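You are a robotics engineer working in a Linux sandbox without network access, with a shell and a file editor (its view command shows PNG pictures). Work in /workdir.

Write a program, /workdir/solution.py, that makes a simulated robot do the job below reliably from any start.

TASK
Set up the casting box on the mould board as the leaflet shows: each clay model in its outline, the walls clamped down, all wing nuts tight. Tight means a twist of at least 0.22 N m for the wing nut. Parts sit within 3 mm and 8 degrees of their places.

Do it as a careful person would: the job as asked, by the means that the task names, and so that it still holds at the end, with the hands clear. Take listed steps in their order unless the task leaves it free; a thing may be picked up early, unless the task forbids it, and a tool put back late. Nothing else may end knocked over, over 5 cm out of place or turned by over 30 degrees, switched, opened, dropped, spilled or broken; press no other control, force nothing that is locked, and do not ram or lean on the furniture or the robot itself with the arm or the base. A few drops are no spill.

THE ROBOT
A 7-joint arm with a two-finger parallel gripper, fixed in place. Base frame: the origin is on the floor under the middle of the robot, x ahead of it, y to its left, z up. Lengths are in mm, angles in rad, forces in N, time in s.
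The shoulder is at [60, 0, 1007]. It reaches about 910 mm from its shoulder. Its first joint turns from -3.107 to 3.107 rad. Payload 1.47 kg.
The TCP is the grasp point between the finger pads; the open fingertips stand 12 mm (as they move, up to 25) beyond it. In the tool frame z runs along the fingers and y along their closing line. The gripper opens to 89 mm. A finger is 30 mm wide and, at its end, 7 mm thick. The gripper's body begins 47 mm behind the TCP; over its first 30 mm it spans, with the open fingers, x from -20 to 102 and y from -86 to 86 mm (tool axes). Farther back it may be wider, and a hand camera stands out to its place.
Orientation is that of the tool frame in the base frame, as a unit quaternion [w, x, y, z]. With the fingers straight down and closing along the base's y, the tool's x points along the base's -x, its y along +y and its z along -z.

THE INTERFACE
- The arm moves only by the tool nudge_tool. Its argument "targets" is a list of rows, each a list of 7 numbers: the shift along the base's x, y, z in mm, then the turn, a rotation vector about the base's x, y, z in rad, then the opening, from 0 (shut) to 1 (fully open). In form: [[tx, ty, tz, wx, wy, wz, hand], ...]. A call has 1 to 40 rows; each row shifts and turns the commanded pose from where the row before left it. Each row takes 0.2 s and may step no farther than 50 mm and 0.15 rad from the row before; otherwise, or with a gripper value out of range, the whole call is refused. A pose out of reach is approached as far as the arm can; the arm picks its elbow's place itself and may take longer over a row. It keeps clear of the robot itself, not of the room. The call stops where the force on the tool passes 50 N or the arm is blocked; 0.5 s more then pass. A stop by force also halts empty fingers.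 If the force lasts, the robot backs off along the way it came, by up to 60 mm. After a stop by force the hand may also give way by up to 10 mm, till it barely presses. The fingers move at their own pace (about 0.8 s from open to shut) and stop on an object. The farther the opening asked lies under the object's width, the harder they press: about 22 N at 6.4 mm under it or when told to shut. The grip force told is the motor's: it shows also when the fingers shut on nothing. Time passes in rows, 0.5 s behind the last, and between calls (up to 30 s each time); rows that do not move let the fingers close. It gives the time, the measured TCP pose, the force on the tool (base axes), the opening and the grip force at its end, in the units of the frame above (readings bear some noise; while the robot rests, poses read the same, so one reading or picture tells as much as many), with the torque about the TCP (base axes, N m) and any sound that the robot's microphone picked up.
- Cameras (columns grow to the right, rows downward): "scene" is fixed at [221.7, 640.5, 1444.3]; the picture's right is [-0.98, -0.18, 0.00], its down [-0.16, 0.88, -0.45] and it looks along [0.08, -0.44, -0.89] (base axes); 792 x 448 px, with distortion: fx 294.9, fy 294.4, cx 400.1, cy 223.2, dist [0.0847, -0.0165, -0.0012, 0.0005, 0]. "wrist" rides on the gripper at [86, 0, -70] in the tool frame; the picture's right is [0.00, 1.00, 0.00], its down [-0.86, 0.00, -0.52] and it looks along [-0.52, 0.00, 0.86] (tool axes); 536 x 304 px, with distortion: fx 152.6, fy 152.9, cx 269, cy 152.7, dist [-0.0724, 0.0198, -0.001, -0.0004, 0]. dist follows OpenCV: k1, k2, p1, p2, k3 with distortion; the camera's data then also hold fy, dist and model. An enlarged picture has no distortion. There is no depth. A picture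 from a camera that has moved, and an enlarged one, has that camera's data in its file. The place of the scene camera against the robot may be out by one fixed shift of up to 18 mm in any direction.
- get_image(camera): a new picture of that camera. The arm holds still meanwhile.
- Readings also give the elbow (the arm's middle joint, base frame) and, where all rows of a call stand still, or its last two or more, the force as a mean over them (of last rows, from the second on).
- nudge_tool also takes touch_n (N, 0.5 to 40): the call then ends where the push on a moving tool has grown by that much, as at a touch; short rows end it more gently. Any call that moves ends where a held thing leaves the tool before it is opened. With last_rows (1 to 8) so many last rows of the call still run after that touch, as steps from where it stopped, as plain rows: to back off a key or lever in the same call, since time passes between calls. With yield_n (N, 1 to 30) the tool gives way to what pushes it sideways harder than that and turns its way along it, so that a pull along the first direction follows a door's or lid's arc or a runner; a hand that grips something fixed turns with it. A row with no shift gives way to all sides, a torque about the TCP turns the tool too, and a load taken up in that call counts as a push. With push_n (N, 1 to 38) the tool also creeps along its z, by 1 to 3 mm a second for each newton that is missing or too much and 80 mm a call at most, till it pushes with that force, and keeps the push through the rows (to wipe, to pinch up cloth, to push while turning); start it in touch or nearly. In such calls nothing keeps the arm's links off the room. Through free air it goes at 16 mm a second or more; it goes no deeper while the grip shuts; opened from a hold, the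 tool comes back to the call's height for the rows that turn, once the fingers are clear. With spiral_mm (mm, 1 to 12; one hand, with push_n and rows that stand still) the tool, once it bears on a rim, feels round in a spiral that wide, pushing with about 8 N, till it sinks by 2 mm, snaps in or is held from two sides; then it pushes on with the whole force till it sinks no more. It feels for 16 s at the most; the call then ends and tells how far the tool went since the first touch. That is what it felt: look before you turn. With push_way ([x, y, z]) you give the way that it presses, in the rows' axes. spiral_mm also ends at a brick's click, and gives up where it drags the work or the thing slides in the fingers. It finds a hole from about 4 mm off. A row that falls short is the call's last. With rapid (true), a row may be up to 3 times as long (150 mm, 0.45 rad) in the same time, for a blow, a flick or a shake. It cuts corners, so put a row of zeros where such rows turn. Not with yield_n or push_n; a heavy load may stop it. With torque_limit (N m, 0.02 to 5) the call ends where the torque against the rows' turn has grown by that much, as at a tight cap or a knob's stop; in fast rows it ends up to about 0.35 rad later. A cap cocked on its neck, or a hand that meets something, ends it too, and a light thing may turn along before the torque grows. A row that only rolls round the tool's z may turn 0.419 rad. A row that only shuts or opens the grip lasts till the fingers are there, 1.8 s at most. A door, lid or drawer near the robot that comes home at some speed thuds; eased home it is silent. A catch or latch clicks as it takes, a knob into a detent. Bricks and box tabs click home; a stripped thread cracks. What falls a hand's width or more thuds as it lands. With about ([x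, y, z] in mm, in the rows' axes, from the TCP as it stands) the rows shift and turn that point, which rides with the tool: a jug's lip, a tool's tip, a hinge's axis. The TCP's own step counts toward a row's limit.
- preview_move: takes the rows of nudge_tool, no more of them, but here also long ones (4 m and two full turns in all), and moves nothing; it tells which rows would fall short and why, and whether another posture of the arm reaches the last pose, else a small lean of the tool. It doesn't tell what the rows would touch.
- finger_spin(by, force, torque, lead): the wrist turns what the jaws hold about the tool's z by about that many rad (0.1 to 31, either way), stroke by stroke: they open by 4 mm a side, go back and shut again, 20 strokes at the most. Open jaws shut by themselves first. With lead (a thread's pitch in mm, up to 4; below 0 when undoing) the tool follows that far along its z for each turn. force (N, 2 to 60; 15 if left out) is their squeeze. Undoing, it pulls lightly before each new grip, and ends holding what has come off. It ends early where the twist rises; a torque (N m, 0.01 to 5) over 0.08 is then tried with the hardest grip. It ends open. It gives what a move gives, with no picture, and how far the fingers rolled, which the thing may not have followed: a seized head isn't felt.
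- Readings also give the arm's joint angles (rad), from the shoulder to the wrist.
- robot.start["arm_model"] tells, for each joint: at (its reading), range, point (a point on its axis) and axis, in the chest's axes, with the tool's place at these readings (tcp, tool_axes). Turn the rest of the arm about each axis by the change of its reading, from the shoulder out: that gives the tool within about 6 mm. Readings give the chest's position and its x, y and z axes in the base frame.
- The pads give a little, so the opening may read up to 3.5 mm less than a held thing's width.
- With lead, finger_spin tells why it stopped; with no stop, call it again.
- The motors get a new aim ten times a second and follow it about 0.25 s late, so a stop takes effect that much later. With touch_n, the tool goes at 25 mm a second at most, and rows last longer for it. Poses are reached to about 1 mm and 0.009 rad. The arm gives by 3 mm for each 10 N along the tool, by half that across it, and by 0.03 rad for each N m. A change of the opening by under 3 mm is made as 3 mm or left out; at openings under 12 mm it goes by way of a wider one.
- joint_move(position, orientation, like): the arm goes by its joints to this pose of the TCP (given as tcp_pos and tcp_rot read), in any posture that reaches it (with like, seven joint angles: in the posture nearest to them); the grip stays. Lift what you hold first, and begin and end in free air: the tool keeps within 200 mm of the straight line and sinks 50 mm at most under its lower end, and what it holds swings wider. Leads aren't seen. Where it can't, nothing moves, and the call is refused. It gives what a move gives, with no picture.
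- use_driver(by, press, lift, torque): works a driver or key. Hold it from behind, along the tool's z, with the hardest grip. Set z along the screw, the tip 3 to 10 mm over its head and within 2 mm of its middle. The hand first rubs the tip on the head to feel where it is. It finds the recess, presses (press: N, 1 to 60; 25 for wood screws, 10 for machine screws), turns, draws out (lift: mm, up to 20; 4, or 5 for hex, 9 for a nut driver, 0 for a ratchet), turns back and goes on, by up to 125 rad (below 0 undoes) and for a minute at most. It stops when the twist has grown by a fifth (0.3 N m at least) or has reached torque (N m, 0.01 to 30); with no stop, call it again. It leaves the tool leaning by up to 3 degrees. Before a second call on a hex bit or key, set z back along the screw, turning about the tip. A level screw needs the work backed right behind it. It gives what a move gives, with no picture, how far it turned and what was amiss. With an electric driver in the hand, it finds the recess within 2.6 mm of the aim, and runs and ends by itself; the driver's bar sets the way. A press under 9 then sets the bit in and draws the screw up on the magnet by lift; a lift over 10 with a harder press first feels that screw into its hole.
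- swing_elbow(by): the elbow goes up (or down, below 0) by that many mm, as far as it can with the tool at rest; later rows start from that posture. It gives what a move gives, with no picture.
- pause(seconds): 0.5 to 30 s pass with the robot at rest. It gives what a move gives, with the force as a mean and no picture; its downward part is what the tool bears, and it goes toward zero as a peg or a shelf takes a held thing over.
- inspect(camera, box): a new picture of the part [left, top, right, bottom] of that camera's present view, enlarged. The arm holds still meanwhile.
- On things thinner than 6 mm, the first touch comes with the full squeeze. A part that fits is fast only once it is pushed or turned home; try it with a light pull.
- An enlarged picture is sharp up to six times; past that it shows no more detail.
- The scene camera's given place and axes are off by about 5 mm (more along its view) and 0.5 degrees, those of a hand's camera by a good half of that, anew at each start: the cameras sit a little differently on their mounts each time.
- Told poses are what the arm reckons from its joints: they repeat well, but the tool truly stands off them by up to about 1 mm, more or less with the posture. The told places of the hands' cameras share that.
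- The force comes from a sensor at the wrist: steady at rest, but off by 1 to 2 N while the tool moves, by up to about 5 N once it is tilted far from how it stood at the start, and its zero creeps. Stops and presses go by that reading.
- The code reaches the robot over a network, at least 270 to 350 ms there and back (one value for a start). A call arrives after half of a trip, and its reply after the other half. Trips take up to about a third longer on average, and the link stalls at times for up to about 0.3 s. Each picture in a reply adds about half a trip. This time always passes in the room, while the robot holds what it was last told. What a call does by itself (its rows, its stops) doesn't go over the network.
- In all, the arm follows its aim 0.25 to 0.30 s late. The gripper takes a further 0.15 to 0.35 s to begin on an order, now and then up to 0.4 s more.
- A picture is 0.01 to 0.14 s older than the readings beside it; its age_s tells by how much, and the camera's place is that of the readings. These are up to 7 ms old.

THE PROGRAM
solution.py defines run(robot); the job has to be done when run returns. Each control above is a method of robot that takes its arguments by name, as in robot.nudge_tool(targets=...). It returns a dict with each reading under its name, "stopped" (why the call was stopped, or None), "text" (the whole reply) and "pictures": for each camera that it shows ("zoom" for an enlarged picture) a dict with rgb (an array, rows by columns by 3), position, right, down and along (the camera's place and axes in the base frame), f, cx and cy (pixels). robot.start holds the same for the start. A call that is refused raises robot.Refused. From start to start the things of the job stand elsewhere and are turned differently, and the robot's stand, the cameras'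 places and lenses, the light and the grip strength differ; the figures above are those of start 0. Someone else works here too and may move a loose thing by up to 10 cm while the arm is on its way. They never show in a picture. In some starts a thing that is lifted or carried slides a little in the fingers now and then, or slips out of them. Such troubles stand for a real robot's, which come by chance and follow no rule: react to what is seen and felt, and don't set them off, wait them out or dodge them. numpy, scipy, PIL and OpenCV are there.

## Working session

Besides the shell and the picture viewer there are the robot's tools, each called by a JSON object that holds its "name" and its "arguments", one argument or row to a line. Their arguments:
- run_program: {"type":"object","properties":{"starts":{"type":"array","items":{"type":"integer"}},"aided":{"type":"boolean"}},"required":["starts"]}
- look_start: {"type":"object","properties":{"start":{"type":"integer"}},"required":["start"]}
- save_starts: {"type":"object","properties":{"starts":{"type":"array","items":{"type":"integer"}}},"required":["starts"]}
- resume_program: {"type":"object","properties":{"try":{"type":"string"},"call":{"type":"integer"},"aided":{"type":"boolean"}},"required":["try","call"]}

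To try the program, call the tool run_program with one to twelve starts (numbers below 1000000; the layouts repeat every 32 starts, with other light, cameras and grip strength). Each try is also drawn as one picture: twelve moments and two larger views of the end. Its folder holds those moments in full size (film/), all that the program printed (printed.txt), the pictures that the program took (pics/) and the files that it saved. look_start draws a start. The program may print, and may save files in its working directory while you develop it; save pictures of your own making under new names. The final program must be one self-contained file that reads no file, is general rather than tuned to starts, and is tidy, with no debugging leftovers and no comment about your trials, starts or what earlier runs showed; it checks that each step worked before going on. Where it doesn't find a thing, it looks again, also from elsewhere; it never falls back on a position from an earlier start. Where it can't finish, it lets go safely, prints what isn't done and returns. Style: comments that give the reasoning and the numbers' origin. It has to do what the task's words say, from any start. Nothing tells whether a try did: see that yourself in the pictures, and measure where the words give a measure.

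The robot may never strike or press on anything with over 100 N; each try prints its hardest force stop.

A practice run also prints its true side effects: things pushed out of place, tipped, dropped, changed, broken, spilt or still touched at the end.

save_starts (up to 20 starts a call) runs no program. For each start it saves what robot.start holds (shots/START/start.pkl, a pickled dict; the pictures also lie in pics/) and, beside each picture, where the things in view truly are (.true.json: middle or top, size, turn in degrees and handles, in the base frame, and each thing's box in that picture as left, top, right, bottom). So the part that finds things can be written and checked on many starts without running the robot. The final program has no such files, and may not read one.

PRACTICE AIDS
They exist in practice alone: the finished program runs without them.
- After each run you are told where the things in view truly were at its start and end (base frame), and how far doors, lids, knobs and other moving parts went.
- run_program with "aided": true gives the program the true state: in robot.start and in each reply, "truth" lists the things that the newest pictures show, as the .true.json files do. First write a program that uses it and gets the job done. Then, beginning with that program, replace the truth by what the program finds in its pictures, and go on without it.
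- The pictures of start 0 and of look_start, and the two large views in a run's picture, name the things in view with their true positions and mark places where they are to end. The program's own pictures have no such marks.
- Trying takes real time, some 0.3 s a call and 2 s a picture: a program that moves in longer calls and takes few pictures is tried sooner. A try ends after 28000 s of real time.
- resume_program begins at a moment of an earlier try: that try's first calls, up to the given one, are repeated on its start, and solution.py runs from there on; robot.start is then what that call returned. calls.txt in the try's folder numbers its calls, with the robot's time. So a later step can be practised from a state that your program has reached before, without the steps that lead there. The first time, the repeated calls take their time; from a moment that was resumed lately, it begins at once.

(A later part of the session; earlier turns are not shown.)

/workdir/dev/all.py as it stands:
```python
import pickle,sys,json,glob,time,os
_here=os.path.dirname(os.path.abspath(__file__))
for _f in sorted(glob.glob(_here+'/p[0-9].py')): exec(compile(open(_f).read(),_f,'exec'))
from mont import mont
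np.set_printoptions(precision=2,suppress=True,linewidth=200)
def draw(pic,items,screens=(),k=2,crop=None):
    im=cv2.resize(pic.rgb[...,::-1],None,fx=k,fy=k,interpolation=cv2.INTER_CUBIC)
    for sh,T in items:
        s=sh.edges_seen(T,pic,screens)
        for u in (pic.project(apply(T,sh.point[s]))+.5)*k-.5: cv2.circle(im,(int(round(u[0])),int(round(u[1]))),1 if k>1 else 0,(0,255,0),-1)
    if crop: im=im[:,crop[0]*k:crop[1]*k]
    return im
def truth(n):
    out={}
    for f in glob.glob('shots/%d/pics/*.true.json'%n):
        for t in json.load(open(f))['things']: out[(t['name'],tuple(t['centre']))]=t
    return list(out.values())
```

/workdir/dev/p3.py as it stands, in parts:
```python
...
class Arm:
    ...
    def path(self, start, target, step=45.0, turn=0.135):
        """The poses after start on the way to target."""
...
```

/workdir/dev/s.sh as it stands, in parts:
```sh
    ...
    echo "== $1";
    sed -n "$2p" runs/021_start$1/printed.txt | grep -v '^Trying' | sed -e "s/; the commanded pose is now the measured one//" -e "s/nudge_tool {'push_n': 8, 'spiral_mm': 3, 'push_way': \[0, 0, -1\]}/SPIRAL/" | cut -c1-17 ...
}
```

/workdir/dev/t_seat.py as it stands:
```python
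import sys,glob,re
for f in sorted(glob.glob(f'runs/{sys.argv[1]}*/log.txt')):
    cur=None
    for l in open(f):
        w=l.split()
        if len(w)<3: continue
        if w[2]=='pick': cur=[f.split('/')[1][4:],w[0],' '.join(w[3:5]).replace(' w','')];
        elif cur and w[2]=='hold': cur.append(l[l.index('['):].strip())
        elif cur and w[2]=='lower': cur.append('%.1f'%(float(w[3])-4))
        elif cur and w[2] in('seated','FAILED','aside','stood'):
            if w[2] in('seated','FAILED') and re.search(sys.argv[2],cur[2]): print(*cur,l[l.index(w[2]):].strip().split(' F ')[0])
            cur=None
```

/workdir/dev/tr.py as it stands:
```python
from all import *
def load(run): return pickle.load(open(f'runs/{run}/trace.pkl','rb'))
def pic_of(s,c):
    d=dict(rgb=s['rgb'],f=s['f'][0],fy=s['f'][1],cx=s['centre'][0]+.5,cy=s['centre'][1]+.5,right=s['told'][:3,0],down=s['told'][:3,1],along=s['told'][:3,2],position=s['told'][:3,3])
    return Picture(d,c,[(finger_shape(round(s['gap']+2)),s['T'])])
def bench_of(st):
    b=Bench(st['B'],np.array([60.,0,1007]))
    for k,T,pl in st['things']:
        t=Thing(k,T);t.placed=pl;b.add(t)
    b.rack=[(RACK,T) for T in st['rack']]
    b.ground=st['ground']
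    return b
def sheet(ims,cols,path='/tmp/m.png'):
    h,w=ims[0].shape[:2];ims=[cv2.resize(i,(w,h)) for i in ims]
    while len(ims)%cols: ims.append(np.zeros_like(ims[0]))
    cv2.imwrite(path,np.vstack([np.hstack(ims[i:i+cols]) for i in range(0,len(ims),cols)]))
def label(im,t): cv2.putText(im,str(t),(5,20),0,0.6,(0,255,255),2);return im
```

{"name": "run_program", "arguments": {
  "starts": [3,5,8,9,10,11,12,13]
}}

```text
start 3: the program ran to its end; ended at 2249 s after 882 calls; force stops 0; side effects: none; picture: runs/023_start3/film.png
truly, at the start (base frame, mm): owl model middle [578.0, 116.0, 749.0], turned -29.0 degrees; bear model middle [523.0, 45.0, 749.0], turned 112.0 degrees; pig model middle [851.0, 92.0, 748.0], turned -54.0 degrees; paw model middle [663.0, 17.0, 748.0], turned 63.0 degrees; heart model middle [743.0, 80.0, 748.0], turned -42.0 degrees; leaf model middle [823.0, 306.0, 748.0], turned 100.0 degrees; long mould wall middle [181.0, 470.0, 772.0], turned -51.0 degrees; short mould wall middle [110.0, 412.0, 772.0], turned -51.0 degrees; clamp bar middle [382.0, 626.0, 746.0], turned 126.0 degrees; long mould wall middle [216.0, 499.0, 772.0], turned -51.0 degrees; short mould wall middle [145.0, 441.0, 772.0], turned -51.0 degrees; clamp bar middle [294.0, 579.0, 746.0], turned -55.0 degrees; thick washer middle [446.0, -8.0, 744.0], turned -159.0 degrees; thick washer middle [726.0, -116.0, 744.0], turned -129.0 degrees; thick washer middle [608.0, -68.0, 744.0], turned -130.0 degrees; thick washer middle [617.0, 356.0, 744.0], turned 174.0 degrees
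truly, at the end (base frame, mm): owl model middle [397.0, 341.0, 767.0], turned -45.0 degrees; bear model middle [439.0, 299.0, 767.0], turned -45.0 degrees; pig model middle [482.0, 256.0, 766.0], turned -45.0 degrees; paw model middle [352.0, 296.0, 766.0], turned -45.0 degrees; heart model middle [394.0, 252.0, 766.0], turned -45.0 degrees; leaf model middle [437.0, 210.0, 766.0], turned 135.0 degrees; long mould wall middle [366.0, 225.0, 778.0], turned 135.0 degrees; short mould wall middle [488.0, 205.0, 778.0], turned -135.0 degrees; clamp bar middle [347.0, 346.0, 810.0], turned 45.0 degrees; long mould wall middle [468.0, 327.0, 778.0], turned 135.0 degrees; short mould wall middle [346.0, 347.0, 778.0], turned -135.0 degrees; clamp bar middle [488.0, 206.0, 810.0], turned -135.0 degrees; thick washer middle [571.0, 288.0, 820.0], turned -125.0 degrees; thick washer middle [405.0, 122.0, 820.0], turned -96.0 degrees; thick washer middle [263.0, 263.0, 820.0], turned -94.0 degrees; thick washer middle [431.0, 430.0, 820.0], turned 125.0 degrees
Trying again: the nut slipped out of the fingers.
Trying again: the nut slipped out of the fingers.
The casting box is set up and clamped.

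start 5: the program ran to its end; ended at 2517 s after 939 calls; force stops 0; side effects: none; picture: runs/023_start5/film.png
truly, at the start (base frame, mm): owl model middle [661.0, -322.0, 749.0], turned -150.0 degrees; bear model middle [384.0, -467.0, 749.0], turned -123.0 degrees; pig model middle [340.0, -295.0, 748.0], turned -130.0 degrees; paw model middle [622.0, -114.0, 748.0], turned -103.0 degrees; heart model middle [474.0, -346.0, 748.0], turned 49.0 degrees; leaf model middle [376.0, -406.0, 748.0], turned -101.0 degrees; long mould wall middle [369.0, 254.0, 772.0], turned -92.0 degrees; short mould wall middle [277.0, 257.0, 772.0], turned -92.0 degrees; clamp bar middle [517.0, 267.0, 746.0], turned 98.0 degrees; long mould wall middle [415.0, 252.0, 772.0], turned -92.0 degrees; short mould wall middle [323.0, 256.0, 772.0], turned -92.0 degrees; clamp bar middle [684.0, 328.0, 746.0], turned 101.0 degrees; thick washer middle [368.0, -222.0, 744.0], turned -98.0 degrees; thick washer middle [635.0, -28.0, 744.0], turned 115.0 degrees; thick washer middle [552.0, -304.0, 744.0], turned 102.0 degrees; thick washer middle [442.0, -419.0, 744.0], turned -141.0 degrees
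truly, at the end (base frame, mm): bear model middle [473.0, -50.0, 767.0], turned -90.0 degrees; pig model middle [473.0, -110.0, 766.0], turned -90.0 degrees; heart model middle [406.0, -50.0, 766.0], turned -91.0 degrees; leaf model middle [408.0, -110.0, 766.0], turned -90.0 degrees; long mould wall middle [368.0, -50.0, 778.0], turned 90.0 degrees; short mould wall middle [441.0, 50.0, 778.0], turned -180.0 degrees; clamp bar middle [441.0, -150.0, 810.0], turned 0.0 degrees; long mould wall middle [512.0, -50.0, 778.0], turned 90.0 degrees; short mould wall middle [441.0, -150.0, 778.0], turned 180.0 degrees; clamp bar middle [441.0, 50.0, 810.0], turned 0.0 degrees; thick washer middle [322.0, 51.0, 820.0], turned -2.0 degrees; thick washer middle [559.0, 50.0, 820.0], turned 151.0 degrees; thick washer middle [322.0, -151.0, 820.0], turned -151.0 degrees; wing nut middle [376.0, -441.0, 747.0], turned -149.0 degrees; wing nut middle [558.0, 50.0, 835.0], turned 153.0 degrees; wing nut middle [322.0, 50.0, 835.0], turned -82.0 degrees
Trying again: the jaws shut to 0 mm, the pig measures 47.
Trying again: the nut slipped out of the fingers.
Trying again: the nut slipped out of the fingers.
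Trying again: no nut is to be found.
Trying again: no nut is to be found.
Trying again: no nut is to be found.
Trying again: no nut is to be found.
Trying again: no nut is to be found.
Trying again: no nut is to be found.
Trying again: no nut is to be found.
Trying again: no nut is to be found.
Trying again: no nut is to be found.
Stopped, because no nut is to be found. Not done: placing 1 x nut, tightening the nuts.

start 8: the program ran to its end; ended at 2002 s after 798 calls; force stops 0; side effects: none; picture: runs/023_start8/film.png
truly, at the start (base frame, mm): owl model middle [561.0, 405.0, 749.0], turned 89.0 degrees; bear model middle [368.0, 155.0, 749.0], turned 16.0 degrees; pig model middle [520.0, 195.0, 748.0], turned 179.0 degrees; paw model middle [557.0, 126.0, 748.0], turned -43.0 degrees; heart model middle [464.0, 38.0, 748.0], turned 89.0 degrees; leaf model middle [654.0, 368.0, 748.0], turned 149.0 degrees; long mould wall middle [52.0, 536.0, 772.0], turned -45.0 degrees; short mould wall middle [-13.0, 471.0, 772.0], turned -45.0 degrees; clamp bar middle [97.0, 676.0, 746.0], turned -41.0 degrees; long mould wall middle [84.0, 569.0, 772.0], turned -45.0 degrees; short mould wall middle [19.0, 504.0, 772.0], turned -45.0 degrees; clamp bar middle [227.0, 813.0, 746.0], turned -61.0 degrees; thick washer middle [440.0, 553.0, 744.0], turned 18.0 degrees; thick washer middle [412.0, 197.0, 744.0], turned 90.0 degrees; thick washer middle [708.0, 306.0, 744.0], turned 65.0 degrees; thick washer middle [667.0, 131.0, 744.0], turned -125.0 degrees
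truly, at the end (base frame, mm): owl model middle [292.0, 447.0, 767.0], turned -45.0 degrees; bear model middle [334.0, 405.0, 767.0], turned -45.0 degrees; pig model middle [377.0, 362.0, 766.0], turned -45.0 degrees; paw model middle [246.0, 402.0, 766.0], turned -45.0 degrees; heart model middle [288.0, 358.0, 766.0], turned -44.0 degrees; leaf model middle [331.0, 316.0, 766.0], turned 135.0 degrees; long mould wall middle [261.0, 331.0, 778.0], turned -45.0 degrees; short mould wall middle [241.0, 453.0, 778.0], turned -135.0 degrees; clamp bar middle [383.0, 312.0, 810.0], turned -135.0 degrees; long mould wall middle [362.0, 433.0, 778.0], turned -45.0 degrees; short mould wall middle [382.0, 311.0, 778.0], turned -135.0 degrees; clamp bar middle [241.0, 452.0, 810.0], turned 45.0 degrees; thick washer middle [324.0, 536.0, 820.0], turned -26.0 degrees; thick washer middle [465.0, 395.0, 820.0], turned 90.0 degrees; thick washer middle [158.0, 369.0, 820.0], turned 149.0 degrees; thick washer middle [299.0, 228.0, 820.0], turned -87.0 degrees
Trying again: the arm didn't arrive: it fell short.
The casting box is set up and clamped.

start 9: the program ran to its end; ended at 1990 s after 812 calls; force stops 0; side effects: none; picture: runs/023_start9/film.png
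truly, at the start (base frame, mm): owl model middle [393.0, -115.0, 749.0], turned 137.0 degrees; bear model middle [243.0, -228.0, 749.0], turned -109.0 degrees; pig model middle [336.0, -210.0, 748.0], turned 179.0 degrees; paw model middle [605.0, -66.0, 748.0], turned -151.0 degrees; heart model middle [483.0, -363.0, 748.0], turned 141.0 degrees; leaf model middle [550.0, -322.0, 748.0], turned -175.0 degrees; long mould wall middle [328.0, 366.0, 772.0], turned -88.0 degrees; short mould wall middle [236.0, 363.0, 772.0], turned -88.0 degrees; clamp bar middle [606.0, 328.0, 746.0], turned 92.0 degrees; long mould wall middle [374.0, 368.0, 772.0], turned -88.0 degrees; short mould wall middle [282.0, 365.0, 772.0], turned -88.0 degrees; clamp bar middle [488.0, 354.0, 746.0], turned -119.0 degrees; thick washer middle [575.0, 124.0, 744.0], turned -132.0 degrees; thick washer middle [471.0, -168.0, 744.0], turned 87.0 degrees; thick washer middle [467.0, -282.0, 744.0], turned -139.0 degrees; thick washer middle [545.0, -41.0, 744.0], turned 148.0 degrees
truly, at the end (base frame, mm): owl model middle [423.0, 110.0, 767.0], turned -90.0 degrees; bear model middle [423.0, 50.0, 767.0], turned -90.0 degrees; pig model middle [423.0, -9.0, 766.0], turned -90.0 degrees; paw model middle [359.0, 110.0, 766.0], turned -90.0 degrees; heart model middle [357.0, 50.0, 766.0], turned -90.0 degrees; leaf model middle [358.0, -10.0, 766.0], turned -90.0 degrees; long mould wall middle [318.0, 50.0, 778.0], turned -90.0 degrees; short mould wall middle [390.0, 150.0, 778.0], turned -180.0 degrees; clamp bar middle [391.0, 150.0, 810.0], turned 0.0 degrees; long mould wall middle [462.0, 50.0, 778.0], turned -90.0 degrees; short mould wall middle [391.0, -50.0, 778.0],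 turned 180.0 degrees; clamp bar middle [391.0, -50.0, 810.0], turned -180.0 degrees; thick washer middle [509.0, 150.0, 820.0], turned -124.0 degrees; thick washer middle [272.0, 149.0, 820.0], turned 133.0 degrees; thick washer middle [272.0, -50.0, 820.0], turned -142.0 degrees; thick washer middle [508.0, -50.0, 820.0], turned -40.0 degrees
The casting box is set up and clamped.

start 10: the program ran to its end; ended at 1970 s after 738 calls; force stops 0; side effects: none; picture: runs/023_start10/film.png
truly, at the start (base frame, mm): owl model middle [388.0, -469.0, 749.0], turned 174.0 degrees; bear model middle [429.0, -308.0, 749.0], turned -150.0 degrees; pig model middle [519.0, -409.0, 748.0], turned 9.0 degrees; paw model middle [411.0, -207.0, 748.0], turned -22.0 degrees; heart model middle [436.0, -406.0, 748.0], turned -82.0 degrees; leaf model middle [304.0, -468.0, 748.0], turned -125.0 degrees; long mould wall middle [416.0, 336.0, 772.0], turned -108.0 degrees; short mould wall middle [329.0, 365.0, 772.0], turned -108.0 degrees; clamp bar middle [700.0, 365.0, 746.0], turned 49.0 degrees; long mould wall middle [460.0, 322.0, 772.0], turned -108.0 degrees; short mould wall middle [373.0, 351.0, 772.0], turned -108.0 degrees; clamp bar middle [542.0, 309.0, 746.0], turned 92.0 degrees; thick washer middle [277.0, 60.0, 744.0], turned 37.0 degrees; thick washer middle [560.0, -291.0, 744.0], turned -155.0 degrees; thick washer middle [296.0, -265.0, 744.0], turned 24.0 degrees; thick washer middle [631.0, -309.0, 744.0], turned -70.0 degrees
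truly, at the end (base frame, mm): owl model middle [472.0, 60.0, 767.0], turned -90.0 degrees; bear model middle [473.0, 0.0, 767.0], turned -90.0 degrees; pig model middle [473.0, -60.0, 766.0], turned -90.0 degrees; paw model middle [409.0, 60.0, 766.0], turned -90.0 degrees; heart model middle [407.0, 0.0, 766.0], turned -90.0 degrees; leaf model middle [408.0, -60.0, 766.0], turned -90.0 degrees; long mould wall middle [368.0, 0.0, 778.0], turned -90.0 degrees; short mould wall middle [441.0, 100.0, 778.0], turned 180.0 degrees; clamp bar middle [441.0, 99.0, 810.0], turned -180.0 degrees; long mould wall middle [512.0, 0.0, 778.0], turned -90.0 degrees; short mould wall middle [440.0, -100.0, 778.0], turned 180.0 degrees; clamp bar middle [439.0, -100.0, 810.0], turned 0.0 degrees; thick washer middle [323.0, 100.0, 820.0], turned 109.0 degrees; wing nut middle [322.0, -100.0, 834.0], turned -36.0 degrees; wing nut middle [322.0, 100.0, 834.0], turned 4.0 degrees; wing nut middle [558.0, 100.0, 834.0], turned 39.0 degrees
Trying again: the jaws shut to 0 mm, the washer measures 22.
The casting box is set up and clamped.

start 11: the program ran to its end; ended at 2046 s after 786 calls; force stops 0; side effects: none; picture: runs/023_start11/film.png
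truly, at the start (base frame, mm): owl model middle [652.0, 389.0, 749.0], turned -133.0 degrees; bear model middle [410.0, 136.0, 749.0], turned 111.0 degrees; pig model middle [517.0, 249.0, 748.0], turned 135.0 degrees; paw model middle [692.0, 255.0, 748.0], turned -106.0 degrees; heart model middle [240.0, 294.0, 748.0], turned 166.0 degrees; leaf model middle [475.0, 95.0, 748.0], turned 167.0 degrees; long mould wall middle [46.0, 644.0, 772.0], turned -48.0 degrees; short mould wall middle [-23.0, 583.0, 772.0], turned -48.0 degrees; clamp bar middle [137.0, 731.0, 746.0], turned 142.0 degrees; long mould wall middle [80.0, 675.0, 772.0], turned -48.0 degrees; short mould wall middle [11.0, 614.0, 772.0], turned -48.0 degrees; clamp bar middle [325.0, 715.0, 746.0], turned -47.0 degrees; thick washer middle [655.0, 61.0, 744.0], turned 28.0 degrees; thick washer middle [443.0, 591.0, 744.0], turned -7.0 degrees; thick washer middle [713.0, 347.0, 744.0], turned -121.0 degrees; thick washer middle [575.0, 78.0, 744.0], turned -119.0 degrees
truly, at the end (base frame, mm): owl model middle [292.0, 518.0, 767.0], turned -45.0 degrees; bear model middle [334.0, 476.0, 767.0], turned -45.0 degrees; pig model middle [376.0, 434.0, 766.0], turned -45.0 degrees; paw model middle [247.0, 473.0, 766.0], turned -44.0 degrees; heart model middle [288.0, 430.0, 766.0], turned -45.0 degrees; leaf model middle [332.0, 387.0, 766.0], turned 135.0 degrees; long mould wall middle [260.0, 402.0, 778.0], turned -45.0 degrees; short mould wall middle [241.0, 524.0, 778.0], turned -135.0 degrees; clamp bar middle [241.0, 524.0, 810.0], turned -135.0 degrees; long mould wall middle [362.0, 504.0, 778.0], turned -45.0 degrees; short mould wall middle [382.0, 383.0, 778.0], turned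 -135.0 degrees; clamp bar middle [382.0, 383.0, 810.0], turned -135.0 degrees; thick washer middle [298.0, 299.0, 820.0], turned 77.0 degrees; thick washer middle [324.0, 607.0, 820.0], turned -6.0 degrees; thick washer middle [465.0, 466.0, 820.0], turned -169.0 degrees; thick washer middle [158.0, 440.0, 820.0], turned -54.0 degrees
Trying again: the jaws shut to 0 mm, the washer measures 22.
The casting box is set up and clamped.

start 12: the program ran to its end; ended at 2043 s after 811 calls; force stops 0; side effects: none; picture: runs/023_start12/film.png
truly, at the start (base frame, mm): owl model middle [422.0, -397.0, 749.0], turned -69.0 degrees; bear model middle [542.0, -192.0, 749.0], turned 72.0 degrees; pig model middle [572.0, -447.0, 748.0], turned -53.0 degrees; paw model middle [437.0, -143.0, 748.0], turned -34.0 degrees; heart model middle [662.0, -270.0, 748.0], turned 18.0 degrees; leaf model middle [800.0, -251.0, 748.0], turned 151.0 degrees; long mould wall middle [472.0, 387.0, 772.0], turned -82.0 degrees; short mould wall middle [381.0, 375.0, 772.0], turned -82.0 degrees; clamp bar middle [612.0, 397.0, 746.0], turned -94.0 degrees; long mould wall middle [518.0, 393.0, 772.0], turned -82.0 degrees; short mould wall middle [426.0, 381.0, 772.0], turned -82.0 degrees; clamp bar middle [668.0, 459.0, 746.0], turned -88.0 degrees; thick washer middle [711.0, 177.0, 744.0], turned 96.0 degrees; thick washer middle [432.0, -75.0, 744.0], turned -6.0 degrees; thick washer middle [377.0, -250.0, 744.0], turned -92.0 degrees; thick washer middle [723.0, -54.0, 744.0], turned 120.0 degrees
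truly, at the end (base frame, mm): owl model middle [573.0, 160.0, 767.0], turned -90.0 degrees; bear model middle [573.0, 101.0, 767.0], turned -90.0 degrees; pig model middle [573.0, 41.0, 766.0], turned -90.0 degrees; paw model middle [508.0, 160.0, 766.0], turned -90.0 degrees; heart model middle [507.0, 100.0, 766.0], turned -90.0 degrees; leaf model middle [508.0, 40.0, 766.0], turned 90.0 degrees; long mould wall middle [468.0, 100.0, 778.0], turned -90.0 degrees; short mould wall middle [541.0, 200.0, 778.0], turned -180.0 degrees; clamp bar middle [540.0, 1.0, 810.0], turned -180.0 degrees; long mould wall middle [612.0, 100.0, 778.0], turned -90.0 degrees; short mould wall middle [540.0, 0.0, 778.0], turned -180.0 degrees; clamp bar middle [540.0, 200.0, 810.0], turned -180.0 degrees; thick washer middle [658.0, 201.0, 820.0], turned -46.0 degrees; thick washer middle [422.0, 199.0, 820.0], turned 88.0 degrees; thick washer middle [422.0, 1.0, 820.0], turned -142.0 degrees; wing nut middle [422.0, 0.0, 834.0], turned -23.0 degrees
Trying again: the bar slipped out of the fingers.
The casting box is set up and clamped.

start 13: the program ran to its end; ended at 2574 s after 948 calls; force stops 0; side effects: none; picture: runs/023_start13/film.png
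truly, at the start (base frame, mm): owl model middle [648.0, 170.0, 749.0], turned 21.0 degrees; bear model middle [662.0, -5.0, 749.0], turned -27.0 degrees; pig model middle [513.0, -6.0, 748.0], turned 115.0 degrees; paw model middle [547.0, 53.0, 748.0], turned 42.0 degrees; heart model middle [497.0, 202.0, 748.0], turned -53.0 degrees; leaf model middle [426.0, 72.0, 748.0], turned 4.0 degrees; long mould wall middle [47.0, 566.0, 772.0], turned -56.0 degrees; short mould wall middle [-30.0, 514.0, 772.0], turned -56.0 degrees; clamp bar middle [141.0, 675.0, 746.0], turned -37.0 degrees; long mould wall middle [85.0, 591.0, 772.0], turned -56.0 degrees; short mould wall middle [8.0, 540.0, 772.0], turned -56.0 degrees; clamp bar middle [300.0, 652.0, 746.0], turned -49.0 degrees; thick washer middle [590.0, -18.0, 744.0], turned 171.0 degrees; thick washer middle [621.0, 265.0, 744.0], turned -167.0 degrees; thick washer middle [777.0, 239.0, 744.0], turned 180.0 degrees; thick washer middle [586.0, 311.0, 744.0], turned 73.0 degrees
truly, at the end (base frame, mm): owl model middle [291.0, 448.0, 767.0], turned -45.0 degrees; bear model middle [334.0, 405.0, 767.0], turned -45.0 degrees; pig model middle [376.0, 362.0, 766.0], turned -45.0 degrees; paw model middle [247.0, 402.0, 766.0], turned -45.0 degrees; heart model middle [287.0, 359.0, 766.0], turned -45.0 degrees; leaf model middle [331.0, 317.0, 766.0], turned -45.0 degrees; long mould wall middle [260.0, 331.0, 778.0], turned -45.0 degrees; short mould wall middle [241.0, 453.0, 778.0], turned -135.0 degrees; clamp bar middle [241.0, 453.0, 810.0], turned -135.0 degrees; long mould wall middle [363.0, 433.0, 778.0], turned -45.0 degrees; short mould wall middle [382.0, 311.0, 778.0], turned -135.0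 degrees; clamp bar middle [382.0, 312.0, 810.0], turned -135.0 degrees; thick washer middle [157.0, 370.0, 820.0], turned -102.0 degrees; thick washer middle [466.0, 395.0, 820.0], turned -159.0 degrees; thick washer middle [298.0, 229.0, 820.0], turned -145.0 degrees; thick washer middle [324.0, 537.0, 820.0], turned 116.0 degrees
Trying again: the jaws shut to 0 mm, the pig measures 47.
Trying again: the long wall slipped out of the fingers.
Trying again: the nut slipped out of the fingers.
Trying again: no nut is to be found.
Trying again: no nut is to be found.
Trying again: no nut is to be found.
Trying again: no nut is to be found.
Trying again: no nut is to be found.
Trying again: no nut is to be found.
Trying again: no nut is to be found.
Trying again: no nut is to be found.
Trying again: no nut is to be found.
Trying again: no nut is to be found.
Trying again: no nut is to be found.
Stopped, because no nut is to be found. Not done: placing 1 x nut, tightening the nuts.
```

```bash
cd /workdir; for f in runs/02[23]*/log.txt; do grep -B3 -A2 "FAILED the nut \(slipped\|has turned\)" $f | grep -v "^--\|FAILED\|== \|sits" | sed "s/^/${f:5:11} /; s/nudge_tool {} stopped in//; s/; the commanded pose is now the measured one//" | cut -c1-170; done
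```

```text
023_start13  363  923 locate nut True [572.6 209.7 747.7] moved 0.8 merit [1.08, 0.86] r 554
023_start13  368  936 pick nut w 41.5 gap 40.9 play 7.0 polar [-1.03, -0.0, 0.0] J3 0.12
023_start13  369  938   !  row 5: the held thing left the tool [] gap 0.0 F [-0.6, 0.3, 0.1]
023_start13  381  968 locate nut False [570.9 209.1 747.6] moved 0.0 merit [0.57, 0.55] r 552
023_start13  383  976 locate nut True [391.7 182.7 747.6] moved 1.7 merit [1.19, 0.98] r 379sed: -e expression #1, char 17: unknown option to 's'
sed: -e expression #1, char 17: unknown option to 's'
sed: -e expression #1, char 17: unknown option to 's'
sed: -e expression #1, char 17: unknown option to 's'
sed: -e expression #1, char 17: unknown option to 's'
sed: -e expression #1, char 17: unknown option to 's'
sed: -e expression #1, char 17: unknown option to 's'
sed: -e expression #1, char 17: unknown option to 's'
sed: -e expression #1, char 17: unknown option to 's'
sed: -e expression #1, char 17: unknown option to 's'
```

```bash
cd /workdir && grep -n "locate nut False\|survey" runs/023_start5/log.txt runs/023_start13/log.txt | awk -F: '{c[$1]++; if(c[$1]<6) print}' | cut -c1-200; grep -h "pick nut" runs/02[23]*/log.txt | awk '{print $6}' | sort | uniq -c; grep -h "shove\|anew" runs/023*/log.txt; python3 dev/t_seat.py 023 'long|short' | cut -c1-200
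```

```text
runs/023_start5/log.txt:2:  34   75 survey missing []
runs/023_start5/log.txt:197: 552 1424 locate nut False [ 379.9 -402.7  752. ] moved 0.0 merit [0.59, 0.57] r 514
runs/023_start5/log.txt:198: 567 1456 survey missing ['nut']
runs/023_start5/log.txt:199: 584 1496 survey missing ['nut']
runs/023_start5/log.txt:201: 599 1539 survey missing []
runs/023_start13/log.txt:2:  28   70 survey missing []
runs/023_start13/log.txt:158: 381  968 locate nut False [570.9 209.1 747.6] moved 0.0 merit [0.57, 0.55] r 552
runs/023_start13/log.txt:189: 513 1347 survey missing []
runs/023_start13/log.txt:195: 547 1450 locate nut False [632.6 176.6 747.4] moved 0.0 merit [0.53, 0.52] r 599
runs/023_start13/log.txt:196: 547 1450 locate nut False [632.6 176.6 747.4] moved 9.5 merit [0.53, 0.52] r 599
     51 16.0
      6 18.5
      8 20.0
     58 41.5
      2 42.4
      1 42.6
 417 1053  shove nut True [ 283.4 -118.3  748.3]
 426 1078  shove nut True [ 286.4 -182.3  748.3]
  36  126  shove owl True [ 348.9 -126.7  743.6]
  44  154  shove owl True [ 390.9 -125.1  743.5]
start10 132 longall [ 0.3  0.1 -0.5 -0.1  0.1  0. ] sup 0.69 -0.2 seated [ 0.4 -0.5 -0.2 -0.3 -0.2  0.1]
start10 147 longall [ 0.5  0.  -0.4 -0.  -0.1 -0.1] sup 0.69 0.1 seated [-0.3 -0.1  0.1 -0.1  0.1 -0. ]
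start10 162 shortall [-0.6 -0.2 -1.4 -0.  -0.2  0.1] sup 0.80 1.4 1.3 seated [ 0.7 -0.3  1.3  0.2 -0.  -0.1]
start10 178 shortall [-0.2 -0.3 -1.1  0.  -0.2  0.1] sup 0.77 0.7 seated [0.8 0.  0.7 0.2 0.  0.1]
start11 130 longall [ 0.3  0.  -0.3 -0.   0.3 -0. ] sup 0.66 1.2 1.2 seated [ 0.3  0.1  1.2  0.4 -0.2 -0.1]
start11 145 longall [ 0.4  0.2  0.2  0.1  1.  -0. ] sup 0.70 2.7 0.6 seated [ 0.5 -0.7  0.5 -0.  -0.4  0.1]
start11 161 shortall [-0.6 -0.2 -1.  -0.  -0.3  0.1] sup 0.78 0.7 seated [ 0.1 -0.   0.8 -0.1  0.3 -0.1]
start11 175 shortall [-0.8  0.2 -0.6  0.  -0.2  0.1] sup 0.67 0.9 0.8 seated [ 0.3  0.1  0.8 -0.   0.1 -0. ]
start12 138 longall [ 1.2  0.3 -0.3  0.1  0.1 -0. ] sup 0.66 0.1 seated [ 0.2 -0.4  0.1  0.1 -0.1  0.1]
start12 153 longall [-0.8  0.1 -0.4 -0.1  0.1  0. ] sup 0.71 0.5 seated [ 0.4  0.   0.5 -0.2  0.  -0.1]
start12 168 shortall [ 0.1 -0.1 -1.   0.1 -0.2 -0. ] sup 0.78 2.0 1.6 seated [ 0.3 -0.3  1.6 -0.2 -0.  -0.1]
start12 183 shortall [ 0.4  0.3 -0.9  0.1  0.2 -0.1] sup 0.76 1.0 0.9 seated [ 1.   0.2  0.8  0.1 -0.2  0. ]
start13 147 longall [ 0.2  0.2 -0.2  0.1 -0.  -0. ] sup 0.74 0.4 seated [ 0.4 -0.5  0.4 -0.1  0.1  0.1]
start13 161 longall [ 0.4  0.  -0.3  0.   0.2  0.1] sup 0.79 0.5 seated [ 0.8 -0.3  0.5 -0.  -0.  -0.2]
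start13 176 shortall [ 0.1  0.  -0.9  0.1 -0.2  0.1] sup 0.86 1.5 1.5 seated [ 0.6  0.2  1.5  0.  -0.1 -0.3]
start13 191 shortall [ 0.1  0.1 -1.4  0.2 -0.4  0. ] sup 0.85 1.5 1.5 seated [ 1.  -0.2  1.5 -0.1 -0.1 -0. ]
start3 146 longall [ 0.6 -0.1 -0.8  0.   0.4 -0.1] sup 0.82 0.9 0.8 seated [-0.   0.5  0.7  0.1 -0.4  0.1]
start3 161 longall [-0.6  0.2 -0.8  0.1  0.1 -0.1] sup 0.80 3.9 0.4 seated [-0.1  0.4  0.4  0.1  0.   0.2]
start3 176 shortall [-0.   0.  -0.8  0.  -0.3  0.1] sup 0.68 1.3 1.1 seated [-0.3 -0.6  1.2 -0.1  0.2  0.1]
start3 195 shortall [ 0.3 -0.1  0.1 -0.1  0.3 -0. ] sup 0.84 0.1 seated [0.1 0.4 0.1 0.  0.1 0.1]
start5 144 longall [-0.3 -0.1 -0.6 -0.1  0.2 -0.1] sup 0.86 0.9 0.9 seated [ 0.2  0.2  0.8 -0.2 -0.2  0.2]
start5 159 longall [-0.3 -0.  -0.2 -0.   0.4 -0.1] sup 0.74 0.3 seated [-0.2  0.7  0.3  0.3 -0.2  0.1]
start5 173 shortall [-1.1  0.   0.2  0.  -0.1 -0.3] sup 0.63 0.2 seated [ 0.5  0.1  0.2 -0.2  0.1  0.2]
start5 187 shortall [-1.3 -0.3 -0.1 -0.1  0.  -0.1] sup 0.83 0.4 seated [ 0.2  0.   0.5 -0.   0.1  0.1]
start8 131 longall [ 0.5 -0.3 -0.3 -0.2  0.2 -0. ] sup 0.86 0.8 seated [ 0.4  0.   0.7  0.  -0.3  0. ]
start8 145 longall [ 1.2 -0.  -0.1 -0.   0.4 -0. ] sup 0.89 0.7 seated [ 0.3 -0.3  0.6 -0.  -0.2  0. ]
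start8 160 shortall [ 0.2 -0.2 -0.7 -0.   0.1 -0.1] sup 0.94 0.9 0.9 seated [ 0.4  0.1  0.9 -0.1 -0.1  0.3]
start8 175 shortall [-0.2 -0.2 -0.7 -0.1  0.2  0.1] sup 0.97 1.1 1.1 seated [ 0.9  0.   1.  -0.1 -0.3 -0. ]
start9 141 longall [ 0.2 -0.1 -0.3 -0.1 -0.3 -0. ] sup 0.82 4.2 0.3 seated [ 0.9 -0.2  0.4 -0.4  0.2  0.1]
start9 157 longall [ 0.6  0.2 -0.4  0.1 -0.3  0. ] sup 0.86 1.0 0.9 seated [-0.4 -0.2  1.  -0.1  0.3 -0.1]
start9 173 shortall [ 1.5 -0.1 -1.  -0.   0.6 -0. ] sup 0.84 0.6 seated [ 0.8  0.3  0.6  0.2 -0.4 -0.2]
start9 188 shortall [ 0.8  0.2 -0.4  0.1  0.3  0.1] sup 0.87 1.0 1.0 seated [ 0.8  0.3  0.9  0.  -0.4 -0.1]
```

```bash
cd /workdir && for f in runs/02[23]*/log.txt; do n=$(basename $(dirname $f)); grep -B3 -A3 "FAILED the nut \(slipped\|has turned\)" $f | grep "pick\|!\|turned\|lower" | sed "s/^/$n /; s/nudge_tool {} stopped in//; s/; the commanded pose is now the measured one//;s/the held thing left the tool//" | cut -c1-150; done; echo; sed -n '188,215p' runs/023_start5/log.txt | cut -c1-160; echo; sed -n '188,203p' runs/023_start13/log.txt | cut -c1-160; sed -n 1,14p runs/023_start9/log.txt | cut -c1-160
```

```text
022_start2  630 1362 pick nut w 41.5 gap 40.9 play 7.0 polar [-0.37, -0.0, 0.0] J3 0.00
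022_start2  631 1366   !  row 10:  [] gap 24.4 F [-0.1, -1.2, 0.8]
022_start2  641 1385 pick nut w 41.5 gap 40.9 play 7.0 polar [-0.26, -0.0, 0.0] J3 -0.04
022_start2  646 1400   lower 24.4 True err [0.31, -0.08, -0.01]
022_start4  359  934 pick nut w 41.5 gap 40.9 play 4.0 polar [2.57, 0.0, -0.0] J3 -0.19
022_start4  363  950   FAILED the nut has turned in the fingers
022_start4  375  978 pick nut w 41.5 gap 40.9 play 7.0 polar [-1.38, -0.0, 0.0] J3 0.24
022_start4  379  994   lower 25.0 True err [0.45, -0.03, -0.06]
022_start5  621 1285 pick nut w 41.5 gap 40.7 play 7.0 polar [-1.7, -0.0, 0.0] J3 0.03
022_start5  624 1297   !  row 11:  ['heard: thud'] gap 16.7 F [-0.4, -0.5, -0.3]
022_start7  306  776 pick nut w 41.5 gap 40.8 play 7.0 polar [0.23, -0.0, 0.0] J3 0.19
022_start7  307  779   !  row 6:  ['heard: thud'] gap 0.0 F [0.0, -0.6, -0.6]
022_start7  317  802 pick nut w 16.0 gap 16.8 play 7.0 polar [1.56, 0.0, 0.0] J3 -0.05
023_start13  368  936 pick nut w 41.5 gap 40.9 play 7.0 polar [-1.03, -0.0, 0.0] J3 0.12
023_start13  369  938   !  row 5:  [] gap 0.0 F [-0.6, 0.3, 0.1]
023_start13  388  988 pick nut w 41.5 gap 40.9 play 7.0 polar [-0.21, -0.0, 0.0] J3 0.16
023_start3  375  990 pick nut w 16.0 gap 16.7 play 7.0 polar [-1.33, -0.0, 0.0] J3 0.18
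023_start3  376  993   !  row 8:  ['heard: thud'] gap 0.0 F [0.0, -0.2, -0.8]
023_start3  386 1014 pick nut w 18.5 gap 19.2 play 6.0 polar [1.24, 0.0, 0.0] J3 -0.10
023_start3  388 1023   lower 25.7 True err [-0.09, 0.08, -0.1]
023_start3  452 1205 pick nut w 41.5 gap 40.9 play 7.0 polar [-1.22, -0.0, 0.0] J3 0.23
023_start3  455 1217   !  row 5:  [] gap 12.0 F [0.4, 0.2, -2.0]
023_start3  471 1255 pick nut w 41.5 gap 40.9 play 7.0 polar [2.84, 0.0, -0.0] J3 -0.54
023_start5  445 1124 pick nut w 41.5 gap 40.7 play 7.0 polar [1.45, 0.0, -0.0] J3 0.01
023_start5  446 1130   !  row 11:  ['heard: thud'] gap 17.9 F [-0.6, -0.5, -0.2]
023_start5  456 1153 pick nut w 41.5 gap 40.7 play 7.0 polar [2.6, -0.0, -0.0] J3 0.41
023_start5  461 1172   lower 25.6 True err [0.12, 0.17, -0.03]
023_start5  536 1379 pick nut w 41.5 gap 40.7 play 7.0 polar [1.91, 0.0, -0.0] J3 0.23
023_start5  539 1390   !  row 6:  ['heard: thud'] gap 4.2 F [-0.4, -0.2, -0.4]

 520 1337 locate nut True [ 286.2 -333.   748.3] moved 0.4 merit [0.99, 0.8] r 403
 520 1337 locate nut True [ 286.2 -333.   748.3] moved 76.4 merit [0.99, 0.8] r 403
 525 1350 pick nut w 18.5 gap 20.5 play 6.0 polar [1.36, 0.0, -0.0] J3 0.04
 527 1358   lower 25.8 True err [0.34, 0.44, -0.12]
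 529 1362  aside [ 321.1 -328.9  826.6]
 531 1364 locate nut True [ 321.2 -328.9  748.5] moved 0.8 merit [1.18, 0.81] r 420
 536 1379 pick nut w 41.5 gap 40.7 play 7.0 polar [1.91, 0.0, -0.0] J3 0.23
 539 1390   ! nudge_tool {} stopped in row 6: the held thing left the tool; the commanded pose is now the measured one ['heard: thud'] gap 4.2 F [-0.4, -0.2, -0
 540 1392   FAILED the nut slipped out of the fingers
 552 1424 locate nut False [ 379.9 -402.7  752. ] moved 0.0 merit [0.59, 0.57] r 514
 567 1456 survey missing ['nut']
 584 1496 survey missing ['nut']
 584 1496   FAILED no nut is to be found
 599 1539 survey missing []
 607 1577 locate nut False [ 283.9 -382.8  748.1] moved 0.0 merit [0.6, 0.59] r 444
 624 1609 survey missing ['nut']
 624 1609   FAILED no nut is to be found
 639 1654 survey missing []
 643 1676 locate nut True [ 283.2 -383.2  748.1] moved 1.1 merit [0.91, 0.81] r 444
 648 1692 pick nut w 41.5 gap 41.0 play 7.0 polar [2.44, -0.0, -0.0] J3 0.11
 653 1712   lower 24.4 True err [0.42, -0.04, -0.05]
 656 1720  stood [ 365.6 -426.5  750.7] [-0.9  0.3 -0.1  2.   0.   0.9 -0. ]
 664 1744 locate nut False [ 365.6 -426.5  750.7] moved 0.0 merit [0.6, 0.57] r 525
 679 1775 survey missing []
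 687 1813 locate nut False [ 373.2 -443.2  748.2] moved 0.0 merit [0.59, 0.57] r 543
 704 1846 survey missing ['nut']
 704 1846   FAILED no nut is to be found
 719 1886 survey missing []

 498 1316 == screwed
 513 1347 survey missing []
 521 1377 locate nut True [622.2 183.5 747.5] moved 0.3 merit [0.93, 0.89] r 592
 521 1377 locate nut True [622.2 183.5 747.5] moved 3.2 merit [0.93, 0.89] r 592
 526 1393 pick nut w 41.5 gap 41.3 play 7.0 polar [2.28, 0.0, -0.0] J3 -0.14
 531 1410   lower 25.4 True err [-0.67, 0.01, 0.09]
 534 1418  stood [617.2 173.  750.1] [ 0.3  0.5 -0.   1.7  0.   1.  -0. ]
 547 1450 locate nut False [632.6 176.6 747.4] moved 0.0 merit [0.53, 0.52] r 599
 547 1450 locate nut False [632.6 176.6 747.4] moved 9.5 merit [0.53, 0.52] r 599
 560 1480 survey missing ['nut']
 577 1523 survey missing ['nut']
 577 1523   FAILED no nut is to be found
 593 1571 survey missing ['nut']
 610 1616 survey missing ['nut']
 610 1616   FAILED no nut is to be found
 626 1662 survey missing ['nut']
  13   38 cal [ 0.6  0.9 11.2] [0.2, -0.31, 0.29] [390.1  49.7 755.3] -90.09
  24   64   FAILED the robot refused a move (it found no way there; nothing moved)
  28   70 survey missing []
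  30  104 locate owl True [ 392.4 -115.1  743.6] moved 1.9 merit [1.24, 0.65] r 352
  36  126  shove owl True [ 348.9 -126.7  743.6]
  38  130 locate owl True [ 347.4 -113.4  743.5] moved 13.4 merit [1.03, 0.71] r 309
  44  154  shove owl True [ 390.9 -125.1  743.5]
  46  158 locate owl True [ 391.2 -115.3  743.5] moved 9.8 merit [1.13, 0.62] r 351
  51  172 pick owl w 34.0 gap 33.7 play 7.0 polar [1.3, 0.0, -0.0] J3 0.03
  53  176  hold [-0.5  0.   1.1 -0.1  0.3  0. ] sup 0.94
  55  181   lower 4.2 True err [-0.1, 0.5, -0.13]
  55  181  seated [-0.4 -0.1  0.2 -0.1 -0.1 -0.2] F [-0.5 -0.1  0.7]
  58  185  sits owl True [-0.2  0.1 -0.   0.  -0.  -0.1] sup 0.97
  58  185 == installed owl
```

```bash
cd /workdir && python3 - <<'E'
import sys; sys.path.insert(0,'dev')
from tr import *
ims=[]
for run,a,b in (('023_start5',540,552),('023_start13',363,381)):
    tr=load(run)
    x=[label(s['rgb'][...,::-1].copy(),s['call']) for s in tr['shots'] if a<=s['call']<=b];print(len(x));ims+=x[-5:]
tr=load('023_start13');ims+=[label(s['rgb'][...,::-1].copy(),s['call']) for s in tr['shots'] if 514<=s['call']<=547][:5]
sheet(ims,3)
E
```

```text
4
5
```

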